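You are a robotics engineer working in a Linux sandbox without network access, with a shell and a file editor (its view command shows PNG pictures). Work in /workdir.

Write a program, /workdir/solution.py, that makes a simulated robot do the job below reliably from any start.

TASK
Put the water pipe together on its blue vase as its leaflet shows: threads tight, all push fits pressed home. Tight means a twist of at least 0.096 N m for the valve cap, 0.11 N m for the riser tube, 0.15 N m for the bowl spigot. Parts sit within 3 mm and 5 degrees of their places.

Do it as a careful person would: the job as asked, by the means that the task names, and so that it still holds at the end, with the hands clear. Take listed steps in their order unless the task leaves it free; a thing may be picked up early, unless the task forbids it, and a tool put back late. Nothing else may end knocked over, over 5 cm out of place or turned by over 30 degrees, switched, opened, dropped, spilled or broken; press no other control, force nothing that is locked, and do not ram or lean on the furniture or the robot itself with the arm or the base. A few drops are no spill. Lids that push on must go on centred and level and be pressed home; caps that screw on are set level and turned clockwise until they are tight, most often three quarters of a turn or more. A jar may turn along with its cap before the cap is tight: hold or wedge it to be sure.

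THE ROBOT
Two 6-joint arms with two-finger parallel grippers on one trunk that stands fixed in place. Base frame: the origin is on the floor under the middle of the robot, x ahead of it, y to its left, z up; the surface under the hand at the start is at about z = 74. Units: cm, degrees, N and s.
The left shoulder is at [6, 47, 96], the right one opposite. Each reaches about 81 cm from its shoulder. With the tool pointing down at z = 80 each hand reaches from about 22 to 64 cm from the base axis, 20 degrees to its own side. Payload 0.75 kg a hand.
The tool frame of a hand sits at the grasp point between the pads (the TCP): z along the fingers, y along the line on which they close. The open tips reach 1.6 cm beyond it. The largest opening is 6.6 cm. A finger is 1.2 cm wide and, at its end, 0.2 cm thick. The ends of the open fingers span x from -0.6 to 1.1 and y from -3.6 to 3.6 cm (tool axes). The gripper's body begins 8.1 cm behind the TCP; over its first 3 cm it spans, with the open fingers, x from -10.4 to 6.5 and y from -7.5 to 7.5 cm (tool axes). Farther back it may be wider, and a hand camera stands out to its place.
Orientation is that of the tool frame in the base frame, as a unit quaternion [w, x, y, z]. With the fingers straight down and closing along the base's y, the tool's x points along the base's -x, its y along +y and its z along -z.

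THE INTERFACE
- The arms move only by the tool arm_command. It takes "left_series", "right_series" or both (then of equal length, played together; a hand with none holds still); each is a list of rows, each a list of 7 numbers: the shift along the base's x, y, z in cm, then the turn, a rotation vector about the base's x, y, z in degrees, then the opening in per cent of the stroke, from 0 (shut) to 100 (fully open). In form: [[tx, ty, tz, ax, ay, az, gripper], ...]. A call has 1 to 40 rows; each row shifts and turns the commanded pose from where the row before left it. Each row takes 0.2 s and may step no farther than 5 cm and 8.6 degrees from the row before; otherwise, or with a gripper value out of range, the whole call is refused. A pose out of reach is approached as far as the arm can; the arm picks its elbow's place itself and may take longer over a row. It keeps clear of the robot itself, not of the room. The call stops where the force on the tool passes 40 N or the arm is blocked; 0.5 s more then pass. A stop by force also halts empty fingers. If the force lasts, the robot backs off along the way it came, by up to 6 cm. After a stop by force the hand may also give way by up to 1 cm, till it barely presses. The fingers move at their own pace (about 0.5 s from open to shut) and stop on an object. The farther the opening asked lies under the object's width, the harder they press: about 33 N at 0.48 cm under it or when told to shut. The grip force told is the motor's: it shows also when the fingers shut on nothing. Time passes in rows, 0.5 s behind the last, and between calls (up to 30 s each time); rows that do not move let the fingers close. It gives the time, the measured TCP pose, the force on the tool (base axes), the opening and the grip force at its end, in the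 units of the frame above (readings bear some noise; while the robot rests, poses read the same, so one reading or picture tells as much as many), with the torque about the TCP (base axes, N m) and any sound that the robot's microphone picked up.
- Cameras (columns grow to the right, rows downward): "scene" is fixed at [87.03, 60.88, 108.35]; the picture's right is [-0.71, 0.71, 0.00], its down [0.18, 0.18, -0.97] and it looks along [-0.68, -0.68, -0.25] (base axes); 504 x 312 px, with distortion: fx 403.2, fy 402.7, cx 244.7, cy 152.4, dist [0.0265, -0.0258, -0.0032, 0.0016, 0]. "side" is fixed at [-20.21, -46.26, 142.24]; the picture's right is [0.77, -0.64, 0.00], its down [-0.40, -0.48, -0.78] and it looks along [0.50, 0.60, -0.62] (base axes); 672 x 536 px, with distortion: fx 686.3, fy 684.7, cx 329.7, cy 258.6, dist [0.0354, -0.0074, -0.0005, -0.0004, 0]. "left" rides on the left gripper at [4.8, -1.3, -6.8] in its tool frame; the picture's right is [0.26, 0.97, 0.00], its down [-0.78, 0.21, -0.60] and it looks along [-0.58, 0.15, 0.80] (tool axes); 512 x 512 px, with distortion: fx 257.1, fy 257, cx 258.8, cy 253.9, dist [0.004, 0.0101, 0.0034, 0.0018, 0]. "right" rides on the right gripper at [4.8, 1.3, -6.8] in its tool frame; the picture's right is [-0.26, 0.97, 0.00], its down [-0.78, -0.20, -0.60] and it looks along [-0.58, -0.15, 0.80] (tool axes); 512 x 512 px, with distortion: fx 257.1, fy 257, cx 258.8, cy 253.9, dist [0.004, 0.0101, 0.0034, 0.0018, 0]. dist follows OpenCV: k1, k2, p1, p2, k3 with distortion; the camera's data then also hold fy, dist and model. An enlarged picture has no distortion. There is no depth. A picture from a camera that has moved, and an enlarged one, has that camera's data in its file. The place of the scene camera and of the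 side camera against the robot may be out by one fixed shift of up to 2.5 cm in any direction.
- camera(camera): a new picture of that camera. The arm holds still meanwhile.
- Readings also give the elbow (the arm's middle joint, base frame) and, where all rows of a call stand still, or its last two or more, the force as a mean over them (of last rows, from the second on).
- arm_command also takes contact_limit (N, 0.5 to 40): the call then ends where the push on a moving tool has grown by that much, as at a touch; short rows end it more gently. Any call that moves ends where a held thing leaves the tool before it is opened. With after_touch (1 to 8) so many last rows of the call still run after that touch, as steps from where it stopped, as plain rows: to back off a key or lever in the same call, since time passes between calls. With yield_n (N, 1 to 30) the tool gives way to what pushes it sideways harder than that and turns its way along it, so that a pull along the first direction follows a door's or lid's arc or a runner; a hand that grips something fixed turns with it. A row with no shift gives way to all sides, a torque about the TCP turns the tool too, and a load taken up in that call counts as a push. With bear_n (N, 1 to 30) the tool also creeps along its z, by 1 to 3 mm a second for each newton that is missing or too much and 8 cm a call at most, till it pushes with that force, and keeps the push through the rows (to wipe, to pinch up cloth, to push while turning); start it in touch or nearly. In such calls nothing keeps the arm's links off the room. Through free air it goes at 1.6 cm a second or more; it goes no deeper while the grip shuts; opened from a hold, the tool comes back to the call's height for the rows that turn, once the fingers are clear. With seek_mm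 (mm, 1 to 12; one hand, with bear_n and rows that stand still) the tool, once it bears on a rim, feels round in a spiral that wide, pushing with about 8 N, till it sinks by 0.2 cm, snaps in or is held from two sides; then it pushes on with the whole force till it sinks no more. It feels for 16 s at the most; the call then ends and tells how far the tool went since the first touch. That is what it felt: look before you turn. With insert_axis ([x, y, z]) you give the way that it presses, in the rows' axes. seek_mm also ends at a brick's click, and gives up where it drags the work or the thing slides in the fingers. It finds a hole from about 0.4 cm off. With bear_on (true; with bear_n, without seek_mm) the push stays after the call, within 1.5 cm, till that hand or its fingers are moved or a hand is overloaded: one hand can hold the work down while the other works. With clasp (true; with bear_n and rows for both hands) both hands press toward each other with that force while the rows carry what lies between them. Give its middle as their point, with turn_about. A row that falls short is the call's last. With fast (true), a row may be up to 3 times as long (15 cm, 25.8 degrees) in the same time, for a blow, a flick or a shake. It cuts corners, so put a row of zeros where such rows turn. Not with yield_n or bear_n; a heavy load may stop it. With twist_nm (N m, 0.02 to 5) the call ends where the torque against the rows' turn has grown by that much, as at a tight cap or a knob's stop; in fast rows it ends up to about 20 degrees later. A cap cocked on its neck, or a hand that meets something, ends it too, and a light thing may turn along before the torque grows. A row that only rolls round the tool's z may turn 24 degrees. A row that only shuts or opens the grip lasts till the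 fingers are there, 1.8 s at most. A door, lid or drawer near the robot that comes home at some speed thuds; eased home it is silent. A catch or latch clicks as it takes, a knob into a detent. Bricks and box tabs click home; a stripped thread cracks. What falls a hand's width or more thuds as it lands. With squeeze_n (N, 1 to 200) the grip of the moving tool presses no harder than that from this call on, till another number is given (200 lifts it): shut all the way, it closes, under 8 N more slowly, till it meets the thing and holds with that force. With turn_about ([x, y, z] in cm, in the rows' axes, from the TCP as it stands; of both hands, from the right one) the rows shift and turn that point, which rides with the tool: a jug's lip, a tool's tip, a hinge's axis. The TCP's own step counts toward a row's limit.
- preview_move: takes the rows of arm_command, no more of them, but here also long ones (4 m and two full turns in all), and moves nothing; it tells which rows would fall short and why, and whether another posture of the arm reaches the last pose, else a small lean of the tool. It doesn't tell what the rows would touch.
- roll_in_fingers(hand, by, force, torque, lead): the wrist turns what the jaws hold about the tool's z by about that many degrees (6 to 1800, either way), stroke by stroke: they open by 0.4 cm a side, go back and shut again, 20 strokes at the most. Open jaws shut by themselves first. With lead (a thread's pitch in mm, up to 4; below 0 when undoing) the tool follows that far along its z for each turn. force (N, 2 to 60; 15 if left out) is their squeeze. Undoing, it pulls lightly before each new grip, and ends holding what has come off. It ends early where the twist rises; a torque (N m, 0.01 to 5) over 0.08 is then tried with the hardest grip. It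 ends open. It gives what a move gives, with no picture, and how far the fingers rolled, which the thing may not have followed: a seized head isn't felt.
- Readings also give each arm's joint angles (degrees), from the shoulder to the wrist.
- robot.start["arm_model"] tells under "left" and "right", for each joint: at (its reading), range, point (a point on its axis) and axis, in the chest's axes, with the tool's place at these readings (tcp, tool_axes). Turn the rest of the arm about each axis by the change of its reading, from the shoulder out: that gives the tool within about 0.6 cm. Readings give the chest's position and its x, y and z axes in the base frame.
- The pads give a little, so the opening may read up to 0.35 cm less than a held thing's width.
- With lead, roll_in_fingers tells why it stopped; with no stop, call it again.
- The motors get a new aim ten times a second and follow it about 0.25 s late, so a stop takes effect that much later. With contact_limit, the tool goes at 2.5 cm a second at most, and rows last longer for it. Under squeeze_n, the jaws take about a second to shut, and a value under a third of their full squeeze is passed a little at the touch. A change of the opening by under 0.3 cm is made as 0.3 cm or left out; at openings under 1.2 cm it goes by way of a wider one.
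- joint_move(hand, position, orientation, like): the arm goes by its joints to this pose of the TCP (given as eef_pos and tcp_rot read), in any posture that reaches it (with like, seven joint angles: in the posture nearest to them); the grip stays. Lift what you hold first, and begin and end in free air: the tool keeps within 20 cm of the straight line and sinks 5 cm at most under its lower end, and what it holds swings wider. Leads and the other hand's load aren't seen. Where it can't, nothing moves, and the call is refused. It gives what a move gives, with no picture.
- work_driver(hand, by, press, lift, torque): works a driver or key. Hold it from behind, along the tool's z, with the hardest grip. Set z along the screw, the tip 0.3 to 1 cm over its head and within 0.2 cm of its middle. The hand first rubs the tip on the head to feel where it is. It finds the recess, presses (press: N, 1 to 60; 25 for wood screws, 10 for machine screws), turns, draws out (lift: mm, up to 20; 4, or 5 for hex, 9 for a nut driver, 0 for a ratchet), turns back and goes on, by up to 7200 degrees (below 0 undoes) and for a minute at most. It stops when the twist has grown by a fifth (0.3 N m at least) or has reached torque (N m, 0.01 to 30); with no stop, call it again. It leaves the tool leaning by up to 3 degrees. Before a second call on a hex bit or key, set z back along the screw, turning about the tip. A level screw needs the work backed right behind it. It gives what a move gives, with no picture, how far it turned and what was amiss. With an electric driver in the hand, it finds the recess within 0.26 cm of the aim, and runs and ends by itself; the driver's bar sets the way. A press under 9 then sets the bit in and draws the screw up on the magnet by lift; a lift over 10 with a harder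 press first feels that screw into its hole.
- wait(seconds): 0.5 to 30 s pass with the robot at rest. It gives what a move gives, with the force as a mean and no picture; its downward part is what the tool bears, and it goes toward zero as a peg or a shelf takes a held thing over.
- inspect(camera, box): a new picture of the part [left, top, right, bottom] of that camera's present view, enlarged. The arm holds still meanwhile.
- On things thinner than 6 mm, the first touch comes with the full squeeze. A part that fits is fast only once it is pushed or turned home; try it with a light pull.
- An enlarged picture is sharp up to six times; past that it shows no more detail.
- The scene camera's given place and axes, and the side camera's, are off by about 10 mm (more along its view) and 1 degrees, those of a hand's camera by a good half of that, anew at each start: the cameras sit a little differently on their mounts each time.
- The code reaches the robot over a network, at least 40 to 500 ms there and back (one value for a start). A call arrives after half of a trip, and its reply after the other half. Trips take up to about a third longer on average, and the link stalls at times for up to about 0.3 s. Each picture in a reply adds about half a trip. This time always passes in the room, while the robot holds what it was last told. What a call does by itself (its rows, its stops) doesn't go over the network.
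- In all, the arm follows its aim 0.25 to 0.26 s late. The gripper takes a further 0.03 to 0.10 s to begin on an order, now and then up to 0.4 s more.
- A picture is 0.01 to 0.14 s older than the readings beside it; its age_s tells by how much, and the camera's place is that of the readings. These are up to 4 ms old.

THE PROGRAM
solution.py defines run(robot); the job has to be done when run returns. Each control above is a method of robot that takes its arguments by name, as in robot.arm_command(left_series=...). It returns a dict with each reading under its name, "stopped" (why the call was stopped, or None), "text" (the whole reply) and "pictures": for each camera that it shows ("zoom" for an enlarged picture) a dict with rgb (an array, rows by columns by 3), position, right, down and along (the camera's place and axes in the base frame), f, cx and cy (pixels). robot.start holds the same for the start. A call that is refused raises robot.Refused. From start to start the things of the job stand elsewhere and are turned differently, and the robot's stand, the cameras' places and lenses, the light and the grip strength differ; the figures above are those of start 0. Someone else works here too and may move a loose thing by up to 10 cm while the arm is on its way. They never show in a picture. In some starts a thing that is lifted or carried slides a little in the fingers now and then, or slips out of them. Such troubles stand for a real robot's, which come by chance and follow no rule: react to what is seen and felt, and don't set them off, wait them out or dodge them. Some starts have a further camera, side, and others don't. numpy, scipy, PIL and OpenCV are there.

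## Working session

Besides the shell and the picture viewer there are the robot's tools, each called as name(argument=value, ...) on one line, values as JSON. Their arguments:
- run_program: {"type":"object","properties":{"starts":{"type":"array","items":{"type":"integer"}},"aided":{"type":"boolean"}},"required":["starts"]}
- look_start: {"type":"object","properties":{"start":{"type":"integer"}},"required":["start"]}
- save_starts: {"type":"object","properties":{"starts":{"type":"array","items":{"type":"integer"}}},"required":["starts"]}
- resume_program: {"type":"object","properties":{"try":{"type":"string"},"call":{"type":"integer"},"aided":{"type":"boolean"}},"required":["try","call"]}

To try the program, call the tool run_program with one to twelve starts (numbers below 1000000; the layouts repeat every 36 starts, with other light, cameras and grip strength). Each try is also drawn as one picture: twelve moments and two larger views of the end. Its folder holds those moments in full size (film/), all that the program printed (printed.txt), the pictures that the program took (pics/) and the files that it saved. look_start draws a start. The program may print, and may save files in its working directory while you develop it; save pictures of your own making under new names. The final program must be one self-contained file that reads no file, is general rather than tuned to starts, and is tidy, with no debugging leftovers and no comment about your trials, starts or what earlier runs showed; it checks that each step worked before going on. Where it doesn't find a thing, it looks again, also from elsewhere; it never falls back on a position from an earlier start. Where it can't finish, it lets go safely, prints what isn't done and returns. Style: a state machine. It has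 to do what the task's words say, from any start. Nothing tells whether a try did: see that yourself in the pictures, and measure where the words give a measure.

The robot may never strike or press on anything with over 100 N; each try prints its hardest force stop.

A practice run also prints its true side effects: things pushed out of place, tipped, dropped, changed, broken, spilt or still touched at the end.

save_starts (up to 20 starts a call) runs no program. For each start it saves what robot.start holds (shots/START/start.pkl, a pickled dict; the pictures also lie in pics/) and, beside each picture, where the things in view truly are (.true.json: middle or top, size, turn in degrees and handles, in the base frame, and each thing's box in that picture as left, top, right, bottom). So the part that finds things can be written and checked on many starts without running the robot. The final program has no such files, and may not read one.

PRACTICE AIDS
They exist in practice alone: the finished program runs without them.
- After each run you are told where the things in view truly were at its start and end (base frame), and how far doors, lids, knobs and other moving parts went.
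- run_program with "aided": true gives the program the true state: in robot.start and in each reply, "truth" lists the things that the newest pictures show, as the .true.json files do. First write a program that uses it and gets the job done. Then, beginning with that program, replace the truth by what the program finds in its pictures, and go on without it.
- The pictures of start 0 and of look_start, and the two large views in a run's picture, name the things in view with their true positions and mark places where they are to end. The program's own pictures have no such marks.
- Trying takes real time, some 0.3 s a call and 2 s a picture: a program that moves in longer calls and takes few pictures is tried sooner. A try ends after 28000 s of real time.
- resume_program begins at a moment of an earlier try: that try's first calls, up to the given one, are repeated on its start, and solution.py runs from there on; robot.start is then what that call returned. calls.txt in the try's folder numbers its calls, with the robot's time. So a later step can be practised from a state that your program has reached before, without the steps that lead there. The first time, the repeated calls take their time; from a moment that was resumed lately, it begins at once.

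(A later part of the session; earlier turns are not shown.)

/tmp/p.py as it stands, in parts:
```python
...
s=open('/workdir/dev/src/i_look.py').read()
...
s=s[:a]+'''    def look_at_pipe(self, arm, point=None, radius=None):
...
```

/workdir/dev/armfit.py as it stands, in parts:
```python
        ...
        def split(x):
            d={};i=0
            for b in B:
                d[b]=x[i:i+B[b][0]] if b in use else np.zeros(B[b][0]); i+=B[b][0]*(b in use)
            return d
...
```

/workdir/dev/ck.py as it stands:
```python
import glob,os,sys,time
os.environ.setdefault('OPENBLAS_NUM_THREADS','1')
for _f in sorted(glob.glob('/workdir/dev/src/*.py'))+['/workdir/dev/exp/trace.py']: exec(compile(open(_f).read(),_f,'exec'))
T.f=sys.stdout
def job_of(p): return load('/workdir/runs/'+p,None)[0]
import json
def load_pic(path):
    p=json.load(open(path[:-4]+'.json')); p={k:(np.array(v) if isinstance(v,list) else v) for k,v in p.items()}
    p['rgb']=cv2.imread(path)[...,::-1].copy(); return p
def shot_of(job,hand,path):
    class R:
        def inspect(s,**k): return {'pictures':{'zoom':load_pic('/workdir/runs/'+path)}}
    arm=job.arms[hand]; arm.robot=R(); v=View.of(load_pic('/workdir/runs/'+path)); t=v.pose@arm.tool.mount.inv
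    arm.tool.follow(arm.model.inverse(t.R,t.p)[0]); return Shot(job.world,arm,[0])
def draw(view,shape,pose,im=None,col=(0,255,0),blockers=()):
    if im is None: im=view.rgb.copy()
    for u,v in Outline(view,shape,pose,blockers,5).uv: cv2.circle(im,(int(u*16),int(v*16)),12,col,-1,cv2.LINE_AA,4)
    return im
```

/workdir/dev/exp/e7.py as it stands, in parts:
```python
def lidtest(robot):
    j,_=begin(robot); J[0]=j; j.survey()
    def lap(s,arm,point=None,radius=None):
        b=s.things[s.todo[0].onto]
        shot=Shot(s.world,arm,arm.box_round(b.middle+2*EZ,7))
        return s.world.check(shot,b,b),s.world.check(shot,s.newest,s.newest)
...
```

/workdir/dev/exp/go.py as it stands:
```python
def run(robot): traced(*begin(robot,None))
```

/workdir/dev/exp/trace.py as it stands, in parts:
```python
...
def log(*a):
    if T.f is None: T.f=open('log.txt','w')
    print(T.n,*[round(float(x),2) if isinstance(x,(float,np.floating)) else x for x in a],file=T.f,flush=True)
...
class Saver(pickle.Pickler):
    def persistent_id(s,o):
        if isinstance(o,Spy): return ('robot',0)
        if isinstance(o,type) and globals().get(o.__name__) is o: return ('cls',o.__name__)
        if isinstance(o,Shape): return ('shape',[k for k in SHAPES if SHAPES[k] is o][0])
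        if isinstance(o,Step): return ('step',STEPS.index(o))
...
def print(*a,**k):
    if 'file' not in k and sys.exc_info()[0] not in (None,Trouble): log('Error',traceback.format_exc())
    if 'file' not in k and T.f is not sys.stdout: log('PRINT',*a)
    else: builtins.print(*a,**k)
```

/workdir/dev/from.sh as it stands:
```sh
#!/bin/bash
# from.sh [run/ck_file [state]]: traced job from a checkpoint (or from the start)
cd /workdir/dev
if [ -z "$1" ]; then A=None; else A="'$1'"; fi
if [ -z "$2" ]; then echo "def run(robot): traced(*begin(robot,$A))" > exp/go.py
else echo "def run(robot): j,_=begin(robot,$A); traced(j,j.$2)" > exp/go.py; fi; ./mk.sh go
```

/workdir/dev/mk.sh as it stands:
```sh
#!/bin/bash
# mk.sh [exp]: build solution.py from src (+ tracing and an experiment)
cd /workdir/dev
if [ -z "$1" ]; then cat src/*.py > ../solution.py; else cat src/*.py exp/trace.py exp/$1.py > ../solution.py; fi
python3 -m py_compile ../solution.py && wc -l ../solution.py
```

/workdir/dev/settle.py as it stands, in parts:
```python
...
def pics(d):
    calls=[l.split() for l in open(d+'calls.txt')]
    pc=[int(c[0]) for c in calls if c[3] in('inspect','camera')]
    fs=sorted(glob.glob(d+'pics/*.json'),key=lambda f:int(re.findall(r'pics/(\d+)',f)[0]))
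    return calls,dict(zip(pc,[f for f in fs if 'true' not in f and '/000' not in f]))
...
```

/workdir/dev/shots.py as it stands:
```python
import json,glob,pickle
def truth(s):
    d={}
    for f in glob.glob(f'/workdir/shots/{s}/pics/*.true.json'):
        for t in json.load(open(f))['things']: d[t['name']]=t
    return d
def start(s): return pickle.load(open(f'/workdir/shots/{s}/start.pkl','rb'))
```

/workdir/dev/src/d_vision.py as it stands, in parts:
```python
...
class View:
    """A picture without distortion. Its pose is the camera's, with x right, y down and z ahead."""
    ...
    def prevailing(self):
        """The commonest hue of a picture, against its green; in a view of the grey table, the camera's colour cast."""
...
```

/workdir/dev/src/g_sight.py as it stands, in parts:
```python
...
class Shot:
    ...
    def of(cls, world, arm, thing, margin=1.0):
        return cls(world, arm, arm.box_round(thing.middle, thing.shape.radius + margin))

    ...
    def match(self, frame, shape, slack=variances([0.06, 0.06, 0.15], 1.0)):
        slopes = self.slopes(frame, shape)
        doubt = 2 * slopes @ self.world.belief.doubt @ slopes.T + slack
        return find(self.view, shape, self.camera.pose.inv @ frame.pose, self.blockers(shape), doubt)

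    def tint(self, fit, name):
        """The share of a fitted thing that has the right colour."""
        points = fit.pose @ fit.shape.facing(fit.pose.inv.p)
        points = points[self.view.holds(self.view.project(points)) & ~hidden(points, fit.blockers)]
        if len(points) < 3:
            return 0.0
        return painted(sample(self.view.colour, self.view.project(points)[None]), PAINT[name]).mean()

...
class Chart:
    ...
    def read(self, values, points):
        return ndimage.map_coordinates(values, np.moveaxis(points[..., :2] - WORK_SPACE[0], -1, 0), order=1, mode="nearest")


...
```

```bash
cd /workdir/dev; W=175 ./rg 044_start144 1170 1200 | cut -c1-150; echo; W=175 ./rg 044_start147 250 262 | cut -c1-150
```

```text
1170 r 2 [33.92 -15.17 97.51] F [-1.8 -3.5 2.5] w 2.59 32.5 
1171 r 3 [33.97 -15.19 97.53] F [1.6 2.9 7.1] w 2.59 32.4 
1172 r 3 [34.03 -15.23 97.51] F [-0.3 -1.4 4.8] w 2.59 33.2 
1173 r 3 [34.09 -15.29 97.51] F [-1.5 -0.2 4.6] w 2.59 33.0 
1174 r 3 [34.13 -15.37 97.5] F [1.2 1.8 6.7] w 2.59 33.6 
1175 r 2 [34.13 -15.41 97.5] F [4.7 3.3 9.5] w 2.59 32.7 
1176 r 3 [34.12 -15.46 97.48] F [2.3 1.6 6.] w 2.59 32.7 
1177 r 3 [34.14 -15.51 97.47] F [-1.2 -0.5 5.3] w 2.59 32.9 
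1178 r 4 [34.11 -15.6 97.47] F [1.3 1.4 3.6] w 2.59 33.7 
1179 r 4 [34.04 -15.68 97.48] F [1.9 2.6 -1.1] w 2.57 33.2 
1180 r 3 [33.96 -15.7 97.46] F [3.9 3.4 3.9] w 2.57 32.8 
1181 r 3 [33.9 -15.73 97.48] F [3.2 3.7 4.] w 2.57 33.1 
1182 r 3 [33.83 -15.76 97.44] F [1.8 2.1 2.3] w 2.57 33.3 
1183 r 4 [33.76 -15.74 97.47] F [0. -0.6 5.2] w 2.57 33.0 
1184 r 1 [33.76 -15.72 97.46] F [1.7 2.1 2.4] w 3.58 0.0 
1185 pipe dis77 [34.66 -14.1] 106 [33.7 -15.3 83.0] 104.0 t0
1185 r bowl spigot ok 0.68 1.0 2 [34.7 -14.1 96.74] t0.2 loc [-0.01 -0.01 7.67] TRUE [33.7 -15.3 96.8] t0
1186 r 40 [33.11 -16. 96.87] F [-3.2 -4.6 -1.6] w 3.58 0.1 
1187 r 2 [33.16 -15.95 97.1] F [-3. -3.9 -1.2] w 3.58 0.0 
1188 r 4 [33.36 -15.87 97.1] F [-0.7 -0.7 0.2] w 3.58 0.0 miss [-2.4 -2.2 -2.7]
1189 r 4 [33.33 -15.89 97.15] F [-4. -4.5 -2.1] w 3.58 0.2 miss [-2.8 -2.5 -2.1]
1189 PRINT In 'screw': the right hand met something on its way.
1189 STATE recover bowl spigot 2621s cpu 502 288M
1190 r 1 [33.26 -15.88 97.23] F [-3.9 -3.7 -1.5] w 4.37 0.1 
1191 r 8 [33.29 -15.65 102.38] F [0.2 -0.7 -4.2] w 4.37 0.0 miss [0.2 2. 0.3]
1192 l 1 [33.25 -9.38 88.33] F [-2.5 3.3 1.4] w 3.65 0.0 
1193 l 8 [32.2 -5.71 89.58] F [3.2 -6. -4.1] w 3.65 0.1 miss [-1.6 -0.4 0.4]
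1193 STATE choose bowl spigot 2629s cpu 502 288M
1194 r 27 [19.91 -9.27 98.44] F [0.2 1.5 1.8] w 6.58 0.0 
1195 r vase ok 0.6 0.73 3 [34.62 -14.2 79.26] t0.6 TRUE [33.7 -15.3 79.2] t0
1196 r valve cap ok 0.48 0.43 1 [35.87 -18.22 88.65] t0.4 loc [-4.11 0. 10.78] TRUE [34.7 -19.3 88.6] t0
1196 r black seal ok 0.75 0.37 3 [33.63 -10.24 88.94] t0.4 loc [4.09 0.01 11.14] TRUE [32.7 -11.3 88.9] t0
1196 r hub ok 0.56 0.4 1 [34.74 -14.19 82.95] t0.2 loc [-0.04 -0.01 -6.02] TRUE [33.7 -15.3 83.0] t0
1196 STATE fasten bowl spigot 2635s cpu 512 288M
1196 STATE steady bowl spigot 2635s cpu 512 288M
1196 HOLD 5.02 [4.6 0. 9.7] [-0.95 0. -0.31] 21
1197 l 14 [32.2 -4.73 89.78] F [3.6 -4.6 -4.3] w 3.96 0.0 
1198 l hub ok 0.51 0.51 11 [34.8 -14.26 82.94] t0.1 loc [-0.04 -0.01 -6.02] TRUE [33.7 -15.3 83.0] t0
1199 l 9 [33.19 -7.17 88.86] F [-3.2 4.8 1.2] w 3.96 0.0 miss [1.2 1.7 -0.9]
1200 l hub ok 0.58 0.59 8 [34.64 -14.12 82.94] t0.6 loc [-0.04 -0.01 -6.02] TRUE [33.7 -15.3 83.0] t0

250 r 1 [48.54 0.45 78.25] F [-2.2 -2.4 1.7] w 1.01 33.2 
251 r 7 [48.56 0.41 82.71] F [0.2 -0.3 -3.9] w 1.01 32.8 miss [-0.2 0.1 -0.3]
252 r ball ok 0.65 0.72 1 [48.54 1.17 81.37] t0.4 loc [0.57 -0.01 1.88] TRUE [48.6 0.5 81.4] t2
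252 STATE carry ball 573s cpu 257 243M
252 ERRAND right ball 6.56 fit [-0.03 0.73] tilts 23.99 23.47
252 STATE fit ball 573s cpu 257 243M
253 r 24 [50.3 -26.38 93.27] F [6.3 3. -1.] w 1.01 32.7 
254 pipe hub?42 [49.15 -21.6] 109 [49.0 -22.2 83.0] -73.0 t0
254 r ball ok 0.82 0.68 0 [50.67 -25.62 91.94] t0.1 loc [0.51 -0.01 1.96] TRUE [50.4 -26.3 92.1] t2
255 l 32 [44.8 -12.56 97.58] F [-6.7 7.5 0.9] w 6.61 0.0 
256 pipe vas57 whi77 [49.2 -21.54] 109 [49.0 -22.2 83.0] -73.0 t0
256 l hub False 0.31 0.93 -1 [49.2 -21.54 83.04] t0.2 loc [0. 0. -6.] TRUE [49.0 -22.2 83.0] t0
256 PRINT In 'fit': the pipe was not seen where it should be.
256 STATE recover ball 587s cpu 262 243M
257 r 2 [50.35 -26.41 93.29] F [3.7 1.6 1.] w 1.01 32.7 miss [1. 0.1 0.5]
257 STATE choose ball 591s cpu 262 243M
258 l 17 [43.89 -7.96 98.15] F [6.5 -6.7 -1.] w 6.61 0.0 
259 l vase ok 0.58 0.71 2 [49.27 -21.55 79.26] t0.3 TRUE [49.0 -22.2 79.2] t0
260 l hub ok 0.52 0.89 3 [49.21 -21.56 83.06] t0.2 loc [-0.01 -0. -5.99] TRUE [49.0 -22.2 83.0] t0
260 STATE carry ball 595s cpu 270 243M
260 ERRAND right ball 6.26 fit [-0.1 0.79] tilts 23.79 23.43
260 STATE fit ball 595s cpu 270 243M
261 l 28 [28.13 42.76 110.64] F [3.4 -1.2 2.2] w 6.61 0.0 
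262 r 16 [47.68 -18.23 93.27] F [-3.7 -3.8 0.1] w 1.01 33.0 
```

```bash
cd /workdir/dev; cat > q_tmp.py <<'E'
from ck import *
from settle import pics
for run in sorted(glob.glob('/workdir/runs/04[34]_start*'))+sorted(glob.glob('/workdir/shots/*'))[::3]:
    out=[]
    for h in ('left','right'):
        f=glob.glob(run+'/pics/000_%s.png'%h)
        if f: out.append(View.of(load_pic(f[0])).prevailing()[[0,2]])
    builtins.print(run.split('/')[-1],*out,end=' | ')
E
timeout 550 python3 q_tmp.py 2>&1 | tail -14
```

```text
043_start117 [1.03 1.03] [1.03 1.03] | 043_start119 [1.02 1.04] [1.01 1.05] | 043_start124 [1.06 1.  ] [1.06 1.  ] | 043_start127 [1.   1.02] [1.04 0.96] | 043_start131 [1.04 1.  ] [0.95 1.04] | 043_start133 [0.98 0.99] [0.99 0.99] | 043_start134 [0.91 1.09] [1.06 0.99] | 043_start136 [0.95 1.02] [1.04 0.98] | 043_start138 [1.02 0.99] [1.03 0.98] | 043_start139 [1.04 0.98] [1.02 1.01] | 043_start141 [1.   0.97] [1.07 0.94] | 043_start142 [1.15 0.93] [1.1  0.94] | 044_start144 [1.   1.06] [1.01 1.05] | 044_start145 [1.04 0.98] [1.02 1.03] | 044_start146 [1.03 1.03] [1.09 0.97] | 044_start147 [1.01 1.02] [1.03 1.01] | 044_start148 [0.98 1.05] [0.98 1.05] | 044_start149 [1.04 0.98] [1.02 0.97] | 044_start150 [1.23 0.86] [1.01 0.96] | 044_start151 [1.06 0.95] [0.98 1.  ] | 044_start152 [1.03 1.01] [1.03 0.99] | 044_start154 [0.96 1.03] [1.   1.04] | 044_start156 [1.04 0.98] [1.1  0.96] | 044_start157 [1.06 1.01] [1.06 1.01] | 0 [1.02 0.98] [1.05 0.95] | 1000 [1.04 0.98] [1.06 0.97] | 106 [1.1  0.96] [1.05 0.97] | 13 [1.02 1.01] [1.05 0.98] | 15 [1.07 0.96] [1.02 1.  ] | 18 [1.06 0.96] [1.02 0.96] | 20 [1.08 1.  ] [1.06 0.98] | 23 [1.01 0.98] [1.02 0.96] | 26 [0.99 1.05] [0.99 1.04] | 29 [0.98 1.01] [1.06 0.98] | 31 [1.07 0.99] [1.07 0.97] | 34 [1.07 0.97]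 [0.98 1.01] | 37 [1.05 1.  ] [1.06 0.98] | 5 [1.02 1.01] [1.05 0.99] | 5002 [1.09 1.  ] [1.07 0.98] | 63 [1.04 1.  ] [1.03 1.01] | 7 [1.   0.99] [0.98 0.99] | 8 [0.99 1.  ] [1.01 0.99] | 92 [1.01 1.  ] [1.07 0.97] | 
```

```bash
cd /workdir/dev; grep " pipe " ../runs/044_start147/log.txt | awk '{print $1,$(NF-5),$(NF-1)}' | awk 'NR%12==0' | tr '\n' '|' ; grep "PRINT" ../runs/044_start147/log.txt | cut -c1-120; cat > q_tmp.py <<'E'
from ck import *
from settle import pics
d='/workdir/runs/044_start150'; P={k:v[:-4]+'png' for k,v in pics(d+'/')[1].items()}
L=open(d+'/log.txt').read().split('\n')
for l in [l for l in L if ' hub ' in l and ('FOUND' in l or 'check l' in l)][:8]: builtins.print(l[:130])
builtins.print(sorted(os.listdir(d))[:8])
E
python3 q_tmp.py
```

```text
177 -0 -85.0|238 -3 -85.0|274 -72 -73.0|332 110 109.0|402 109 108.0|509 110 109.0|555 109 109.0|623 109 109.0|761 110 109.0|840 110 109.0|872 111 109.0|903 110 109.0|957 111 109.0|1102 111 110.0|1143 110 110.0|1176 110 110.0|1227 110 110.0|256 PRINT In 'fit': the pipe was not seen where it should be.
380 PRINT In 'take': the valve cap was not seen where it should be.
509 PRINT The valve cap took a twist of 0.17 N m.
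794 PRINT The riser took a twist of 0.23 N m.
1094 PRINT The bowl spigot took a twist of 0.20 N m.
1241 PRINT The water pipe is put together.
157   FOUND r hub 0.55 weak 0.51 [49.98  9.88 76.47] t89.7 TRUE [50.0, 9.4, 76.6] t90 y72
164   check l hub False 0.57 1.0 -1 [49.98  9.88 76.47] t89.7 TRUE [50.0, 9.4, 76.6] t90 y72
168   check l hub False 0.58 1.0 -1 [49.99  9.85 76.44] t89.7 TRUE [50.0, 9.4, 76.6] t90 y72
538   FOUND r hub 0.61 weak 0.57 [50.07  9.75 76.36] t89.5 TRUE [50.0, 9.4, 76.6] t90 y72
715   check l hub False 0.5 0.61 -1 [50.04  9.74 76.62] t90.5 TRUE [50.0, 9.4, 76.6] t90 y72
716   check l hub False 0.5 0.6 -1 [50.04  9.74 76.62] t90.5 TRUE [50.0, 9.4, 76.6] t90 y72
728   check l hub False 0.62 0.82 -1 [50.07  9.74 76.62] t90.5 TRUE [50.0, 9.4, 76.6] t90 y72
730   check l hub False 0.6 0.82 -1 [50.07  9.74 76.62] t90.5 TRUE [50.0, 9.4, 76.6] t90 y72
['calls.txt', 'ck_0000_survey.pkl', 'ck_0212_arrange.pkl', 'ck_0212_choose.pkl', 'ck_0418_choose.pkl', 'ck_0418_recover.pkl', 'ck_0936_choose.pkl', 'ck_0936_make_site.pkl']
```

```bash
cd /workdir/dev; cat > q_tmp.py <<'E'
from ck import *
from settle import pics
d='/workdir/runs/044_start150'; P={k:v[:-4]+'png' for k,v in pics(d+'/')[1].items()}
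cast=View.of(load_pic(d+'/pics/000_left.png')).prevailing()
for ck,n in (('ck_0212_arrange',164),('ck_0212_arrange',168),('ck_0936_choose',715),('ck_0936_choose',728),('ck_0936_choose',730)):
    out=[]
    for c in (np.ones(3,np.float32),cast):
        job=job_of(f'044_start150/{ck}.pkl'); job.arms[0].cast=c
        shot=shot_of(job,0,P[n].replace('/workdir/runs/','')); th=job.things['hub']; f=shot.match(th,th.shape)
        out+=[round(f.score,2),round(float(shot.tint(f,'hub')),2)]
    builtins.print(n,out)
E
python3 q_tmp.py; cat src/j_errands.py
```

```text
164 [0.57, 0.0, 0.57, 0.89]
168 [0.58, 0.0, 0.58, 0.82]
715 [0.49, 0.0, 0.49, 0.84]
728 [0.62, 0.0, 0.62, 0.8]
730 [0.6, 0.0, 0.6, 0.82]


# ---------------------------------------------------------------- choosing places and errands

HOVER = 0.3


def footprint(thing):
    return norm((thing.pose @ thing.shape.corners - thing.middle)[:, :2], axis=1).max()


def lift(thing):
    """How far a part has to rise before it is free; a raised one may stand in or round something."""
    raised = thing.middle[2] > TABLE + 5 and thing.name != "vase"
    return max([4.5] + [step.mouth + 2 for step in STEPS if raised and step.name == thing.name])


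def lifted(arm, thing):
    """The tool's pose once it has lifted a thing; the vase is too heavy to be lifted straight up at arm's length."""
    inward = (arm.model.shoulder - arm.tool.pose.p) * [1, 1, 0]
    nearer = max(norm(inward) - 64, 0) * (thing.name == "vase")
    return arm.tool.pose.shifted((lift(thing) + min(nearer, 1.5)) * EZ + nearer * unit(inward))


def put_downs(name, grip):
    """The poses in which a part can be put down with a grip, those that leave it upright and the hand above it first."""
    def slant(pose):
        return (pose @ grip.pose).axis[2] - 0.6 * pose.axis[2]

    return sorted((min((resting(name, rest @ Pose(rot(EZ * spin))) for spin in range(0, 360, 5)), key=slant)
                   for rest in rests(name)), key=slant)


class Planner(Crew):
    """Chooses the pipe's site, places to put parts down, and the hands and grips that take them there."""

    def __init__(self, robot):
        super().__init__(robot)
        self.site, self.bumps = None, []

    def loose(self):
        return [thing for thing in self.world.known() if not thing.parent and thing.name not in FIXTURES + ("vase",)]

    def distances(self, things):
        """For each square of the chart, the level distance to the nearest of these things."""
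        points = np.vstack([cloud(thing.name, thing.pose) for thing in things] + [np.zeros((1, 3))])
        return cKDTree(np.unique(points[:, :2].round(1), axis=0)).query(self.chart.spots[..., :2])[0]

    def free_table(self):
        """For each square, how far the table round it is known to be free of all but the kit's own parts."""
        fixtures = self.distances([thing for thing in self.world.known() if thing.name in FIXTURES])
        bumps = [norm((self.chart.spots - bump)[..., :2], axis=-1) for bump in self.bumps]
        return np.min([fixtures, self.chart.away(self.chart.clutter()) + 1, self.chart.inside + 3, *bumps], 0)

    def spans(self, spots):
        """The level distances of spots from the nearer shoulder and from the farther one."""
        return np.sort([norm((spots - arm.model.shoulder)[..., :2], axis=-1) for arm in self.arms], 0)

    def awkwardness(self, spots):
        """How badly the pipe would stand at these spots for one arm to work from above while the other watches."""
        near, far = self.spans(spots)
        cramped = np.maximum(38 - near, 0) + 0.8 * np.maximum(35 - spots[..., 0], 0)
        return 3 * np.maximum(near - 49.5, 0) + 0.4 * np.maximum(far - 68, 0) + cramped

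    def best_site(self):
        vase = self.things["vase"]
        cost = self.awkwardness(self.chart.spots) + 0.05 * norm(self.chart.spots - vase.pose.p, axis=-1)
        cost += 10 * np.maximum(7.5 - self.free_table(), 0)
        for name, room in (("rack", 9), ("leaflet", 10)):
            cost += np.maximum(room - self.distances([self.things[name]] * self.things[name].known), 0)
        for thing in self.loose():
            distance = self.distances([thing])
            cost += (2.5 + 3 * (thing.name in ("hub", "dish"))) * (distance < 7.0) + 0.7 * (distance < 9)
        return self.chart.spots[np.unravel_index(cost.argmin(), cost.shape)]

    @contextlib.contextmanager
    def foreseeing(self, thing):
        """Has the room count as taken that the pipe will fill and overhang by the time that a part is due."""
        stages = [stage for stage, step in enumerate(STEPS) if step.name == thing.name]
        columns = [peg(6.0, (0, 11 + 1.4 * stage)) if stage > 1 else SHAPES["vase"] for stage in stages]
        self.reserved = [self.site + column.surface(0.7)[0] for column in columns]
        yield
        self.reserved = []

    def sited(self):
        vase = self.things["vase"].pose
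        return norm(self.site - vase.p) < 2 and angle(vase.axis, EZ) < 3

    def bumped(self):
        """Whether a thing has met something unseen on being put down at the site."""
        return any(norm((bump - self.site)[:2]) < 2 for bump in self.bumps)

    def on_site(self, thing):
        return not self.sited() and self.chart.read(self.distances([thing]), self.site[None])[0] < 6.9

    def hemmed(self, thing):
        """Whether a part will be hard to get at once the pipe stands on its site."""
        if norm(thing.middle - self.site) > 25 + thing.shape.radius or thing.name == "ball":
            return False
        now = min(map(price, self.picks(thing, *self.loose())), default=np.inf)
        with self.foreseeing(thing):
            return min(map(price, self.picks(thing, self.things["vase"], *self.loose())), default=np.inf) > now + 6

    def holder(self, thing):
        return next((arm for arm in self.arms if arm.held is thing), None)

    def picks(self, thing, *unless):
        """The ways to take a part from where it is, or else the way in which it is held."""
        arm = self.holder(thing)
        if arm:
            return [Way(0.0, arm, Grip(thing.local.inv, arm.width, 1.1), thing.pose)]
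        spaces, found = [self.space(arm, thing, *unless) for arm in self.arms], []
        for play, every in ((AMPLE, 15), (SCANT, 4)):
            if sum(way.cost < 10 for way in found) < 3:
                found += [way for space in spaces for way in space.ways(
                    grips(thing.name, play), alike(thing.name, thing.pose, every), lift(thing), BALANCE.get(thing.name))]
        return found

    def errand_to(self, thing, picks, goals, rise):
        """The best errand that brings a part to one of some poses, from which it can rise so far, or None."""
        spaces = {arm: self.space(arm, thing) for arm in self.arms}
        errands, place = [], (goals, rise, BALANCE.get(thing.name))
        for arm in self.arms:
            own = {pick.grip: pick for pick in picks if pick.arm is arm}
            errands += [Errand(thing, own[put.grip], put) for put in spaces[arm].ways(own, *place)]
        best = min(errands, key=price, default=None)
        if not picks or thing.name == "vase" or best and best.cost < min(map(price, picks)) + 9:
            return best
        puts = [put for arm in {pick.arm.other for pick in picks} for put in spaces[arm].ways(grips(thing.name, AMPLE), *place)]
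        pairs = sorted(((pick.cost + put.cost, pick, put) for pick in picks for put in puts if pick.arm is not put.arm), key=first)
        relays = (meeting(thing, spaces, pick, put) for cost, pick, put in pairs[:400] if not best or cost + 5 < best.cost)
        return min([*errands, *itertools.islice(filter(None, relays), 3)], key=price, default=None)

    def fitting(self, step):
        thing = self.things[step.name]
        with self.foreseeing(thing):
            picks = self.picks(thing)
        return self.errand_to(thing, picks or self.picks(thing), [self.seat(step) @ spin for spin in SPINS], step.mouth + 2)

    def free_places(self, thing, shunned):
        """Spots with room for a part, away from the site and from some other spots, the handiest first."""
        shunned += (self.site,) * (thing.name != "vase")
        others = self.distances([other for other in self.loose() + [self.things["vase"]] if other is not thing])
        room = np.min([others, self.free_table(), *(norm(self.chart.spots - spot, axis=-1) - 8.5 for spot in shunned)], 0)
        near, far = self.spans(self.chart.spots)
        cost = 12 / np.clip(room - footprint(thing), 0.01, 4.0) + (np.maximum(near - 50, 0) / 4) ** 2
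        cost += norm(self.chart.spots - thing.middle, axis=-1) / 15 + np.clip(far - 62, 0, 15) * (thing is self.newest)
        while cost.min() < 40:
            spot = self.chart.spots[np.unravel_index(cost.argmin(), cost.shape)]
            cost[norm(self.chart.spots - spot, axis=-1) < 4] = np.inf
            yield spot

    def clearing(self, thing, *shunned):
        """The errand that takes a part to a free place, or None."""
        picks = self.picks(thing)
        choice = put_downs(thing.name, min(picks, key=first).grip) if picks else []
        for rest in choice[:2 if thing.name in LONG or thing.parent else 1]:
            for spot in itertools.islice(self.free_places(thing, shunned), 8):
                moved = rest.shifted((spot - rest @ thing.pivot) * [1, 1, 0] + HOVER * EZ)
                with self.foreseeing(thing):
                    errand = self.errand_to(thing, picks, [moved.turned(spin.R, spot) for spin in SPINS], 4.0)
                if errand:
                    return errand
        return None

    def dumping(self, arm):
        """The last way to get rid of a held thing: to lower it onto a free place as it hangs; or None."""
        thing, pick = arm.held, self.picks(arm.held)[0]
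        attitudes = [Pose(tool_axes(0, tilt)) @ thing.local for tilt in (0, -20, 20, -40, 40)]
        for rest in sorted(attitudes, key=lambda rest: angle(rest.axis, resting(thing.name, rest).axis)):
            for spot, gap in itertools.product(itertools.islice(self.free_places(thing, ()), 12), (HOVER, 1.0, 2.0)):
                moved = rest.shifted([*(spot - rest @ thing.pivot)[:2], TABLE + gap - cloud(thing.name, rest)[:, 2].min()])
                for put in self.space(arm, thing).ways([pick.grip], [moved.turned(spin.R, spot) for spin in SPINS], 4.0):
                    return Errand(thing, pick, put)
        return None

    def easing(self, thing):
        """The errand that brings a part to a handier place, or else takes away a neighbour that hems it in."""
        errand, count = self.clearing(thing, thing.middle), len(self.picks(thing))
        near = sorted(self.loose(), key=lambda other: norm(other.middle - thing.middle) - other.shape.radius)
        for other in [other for other in near if other.name not in (thing.name, "ball")][:3]:
            if not errand and len(self.picks(thing, other)) > 2 * count:
                errand = self.clearing(other, thing.middle, other.middle)
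        return errand

    def tugging(self, thing):
        """The errand that drags a part over the table, nearer to an arm and away from the rack, or None."""
        body, others = cloud(thing.name, thing.pose)[::3], self.space(self.arms[0], thing).tree
        shade = np.maximum(12 - self.distances([self.things["rack"], self.things["vase"]]), 0)
        shade += 2 * np.maximum(self.spans(self.chart.spots)[0] - 62, 0) + 3 * np.maximum(1 - self.free_table(), 0)
        drags, errands = [], []
        for azimuth, length in itertools.product(range(0, 360, 15), (5, 9, 13)):
            shift = length * level(azimuth)
            gaps = np.array([others.query(body + share * shift)[0].min() for share in np.linspace(0, 1, length + 1)])
            if gaps[1:].min() > min(gaps[0] - 0.1, 0.5):
                drags.append((self.chart.read(shade, body + shift).mean() + 2 / (gaps[2:].min() + 0.3) + length / 5, shift))
        for arm in self.arms * bool(drags):
            space = self.space(arm, thing)
            for nip in sorted(self.space(arm).nips(thing), key=first)[:20]:
                tools = [(nip.pose @ nip.grip.pose).shifted(share * shift + HOVER * EZ) for _, shift in drags for share in (0.3, 0.6, 1)]
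                costs = space.rate(tools, 2.0, 1.0).reshape(-1, 3).max(1) / 2 + list(map(first, drags))
                if nip.grip.closing:
                    costs[[abs(unit(shift) @ tools[0].R[:, 1]) < 0.9 for _, shift in drags]] = np.inf
                errands.append(Errand(thing, nip, Way(costs.min(), arm, nip.grip, nip.pose.shifted(drags[costs.argmin()][1]))))
        return min((errand for errand in errands if errand.cost < np.inf), key=price, default=None)

    def over(self, step, z, opening, *unless, tilt=0):
        """For each arm, the tool's poses over a seat, in clockwise order, and what each of them costs."""
        ways = [spin @ on_tiptoe(tool_axes(0, tilt), z) for spin in SPINS]
        for arm in self.arms:
            tools = [self.seat(step) @ way for way in ways]
            rolls = [arm.model.side * arm.tool.solve(tool.R, tool.p)[0][5] for tool in tools]
            order = [i for i in np.argsort(rolls) if abs(rolls[i]) < 168]
            space = self.space(arm, self.things[step.name], *unless)
            yield arm, [ways[i] for i in order], space.rate([tools[i].shifted(0.3 * EZ) for i in order], opening, 0.5)

    def skew(self):
        """How far the pipe has to turn clockwise for the farther arm to hold it by its hose port, clear of the trunk."""
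        hub = self.things["hub"]
        toward = max((arm.model.shoulder - hub.middle for arm in self.arms), key=norm) + 10 * EX
        return wrap(heading(hub.pose.R[:, 0]) - heading(toward))

    def turning(self, step):
        """The best way for one hand to turn a part while the other holds the hub, as (cost, arc, hold)."""
        hub, (z, width), found = self.things["hub"], step.pinch, [(np.inf, None, None)]
        beside_ports = [grip for grip in grips("hub", AMPLE) + grips("hub", SCANT) if grip.width > 2.35 and grip.pose.axis[0] < -0.7]
        for arm, ways, costs in self.over(step, z, width + SCANT):
            sweep = [Grip(self.seat(step) @ way, width, SCANT) for way in ways]
            for hold in self.space(arm.other, hub).ways(beside_ports, [hub.pose], 0.0) if costs.min() < np.inf else ():
                free = [cost < costs.min() + 4 and hands_gap(hold.grip.at(hub.pose), grip) > 0.25 for cost, grip in zip(costs, sweep)]
                found += [(costs[run].mean() + hold.cost / 2 + 40 / (len(ways[run]) - 1), ways[run], hold)
                          for run, in ndimage.find_objects(ndimage.label(free)[0]) if len(ways[run]) > 2]
        return min(found, key=first)
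```

```bash
cd /workdir/dev; sed -i "s|if isinstance(o,Shape): return|if type(o) is Shape: return|" exp/trace.py; cat d36; time ./d36 14 21 2>&1 | tail -8
```

```text
#!/bin/bash
# d36 [starts]: dry runs, two at a time
cd /workdir/dev; echo ${@:-$(seq 0 35)} | xargs -n 3 -P 2 python3 dry36.py > /tmp/a.txt 2>&1; sort -n /tmp/a.txt | cut -c1-230
14 18s [39. -9.] down 2 tug 0 offer 0 [] [("TypeError: lap() got an unexpected keyword argument 'astray'", 1)]
21 16s [ 41. -13.] down 2 tug 0 offer 0 ['hose spigot 14'] [("TypeError: lap() got an unexpected keyword argument 'astray'", 1)]
real	0m35.970s
user	0m35.865s
sys	0m0.069s
```

```bash
cd /workdir/dev; grep -n "def lap" -A4 dry.py dry36.py; sed -i "s/def lap(s,arm,point=None,radius=None)/def lap(s,arm,point=None,radius=None,astray=True)/" dry.py dry36.py; grep -n "def lap" dry.py dry36.py
```

```text
dry.py:16:def lap(s,*a):
dry.py-17-    if sys._getframe(1).f_code.co_name=='in_place': s.attach(s.todo[0],0,.02,.3)
dry.py-18-    return True,F
dry.py-19-Crew.look_at_pipe=lap
dry.py-20-class FS:
dry.py:16:def lap(s,*a):
```

```bash
cd /workdir/dev; sed -i "s/def lap(s,\*a):/def lap(s,*a,**k):/" dry.py; time ./d36 14 21 2>&1 | tail -8; cp -r src /tmp/src_bak8; ./from.sh; rm -rf ../runs/04[123]_start*/pics ../runs/04[123]_start*/film; df -h /workdir | tail -1
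```

```text
14 85s [39. -9.] down 3 tug 0 offer 2 [] []
21 48s [ 41. -13.] down 2 tug 0 offer 0 ['hose spigot 14'] []
2993 ../solution.py
/dev/vda        252G   11G   71G  14% /
real	2m15.738s
user	2m15.435s
sys	0m0.121s
```

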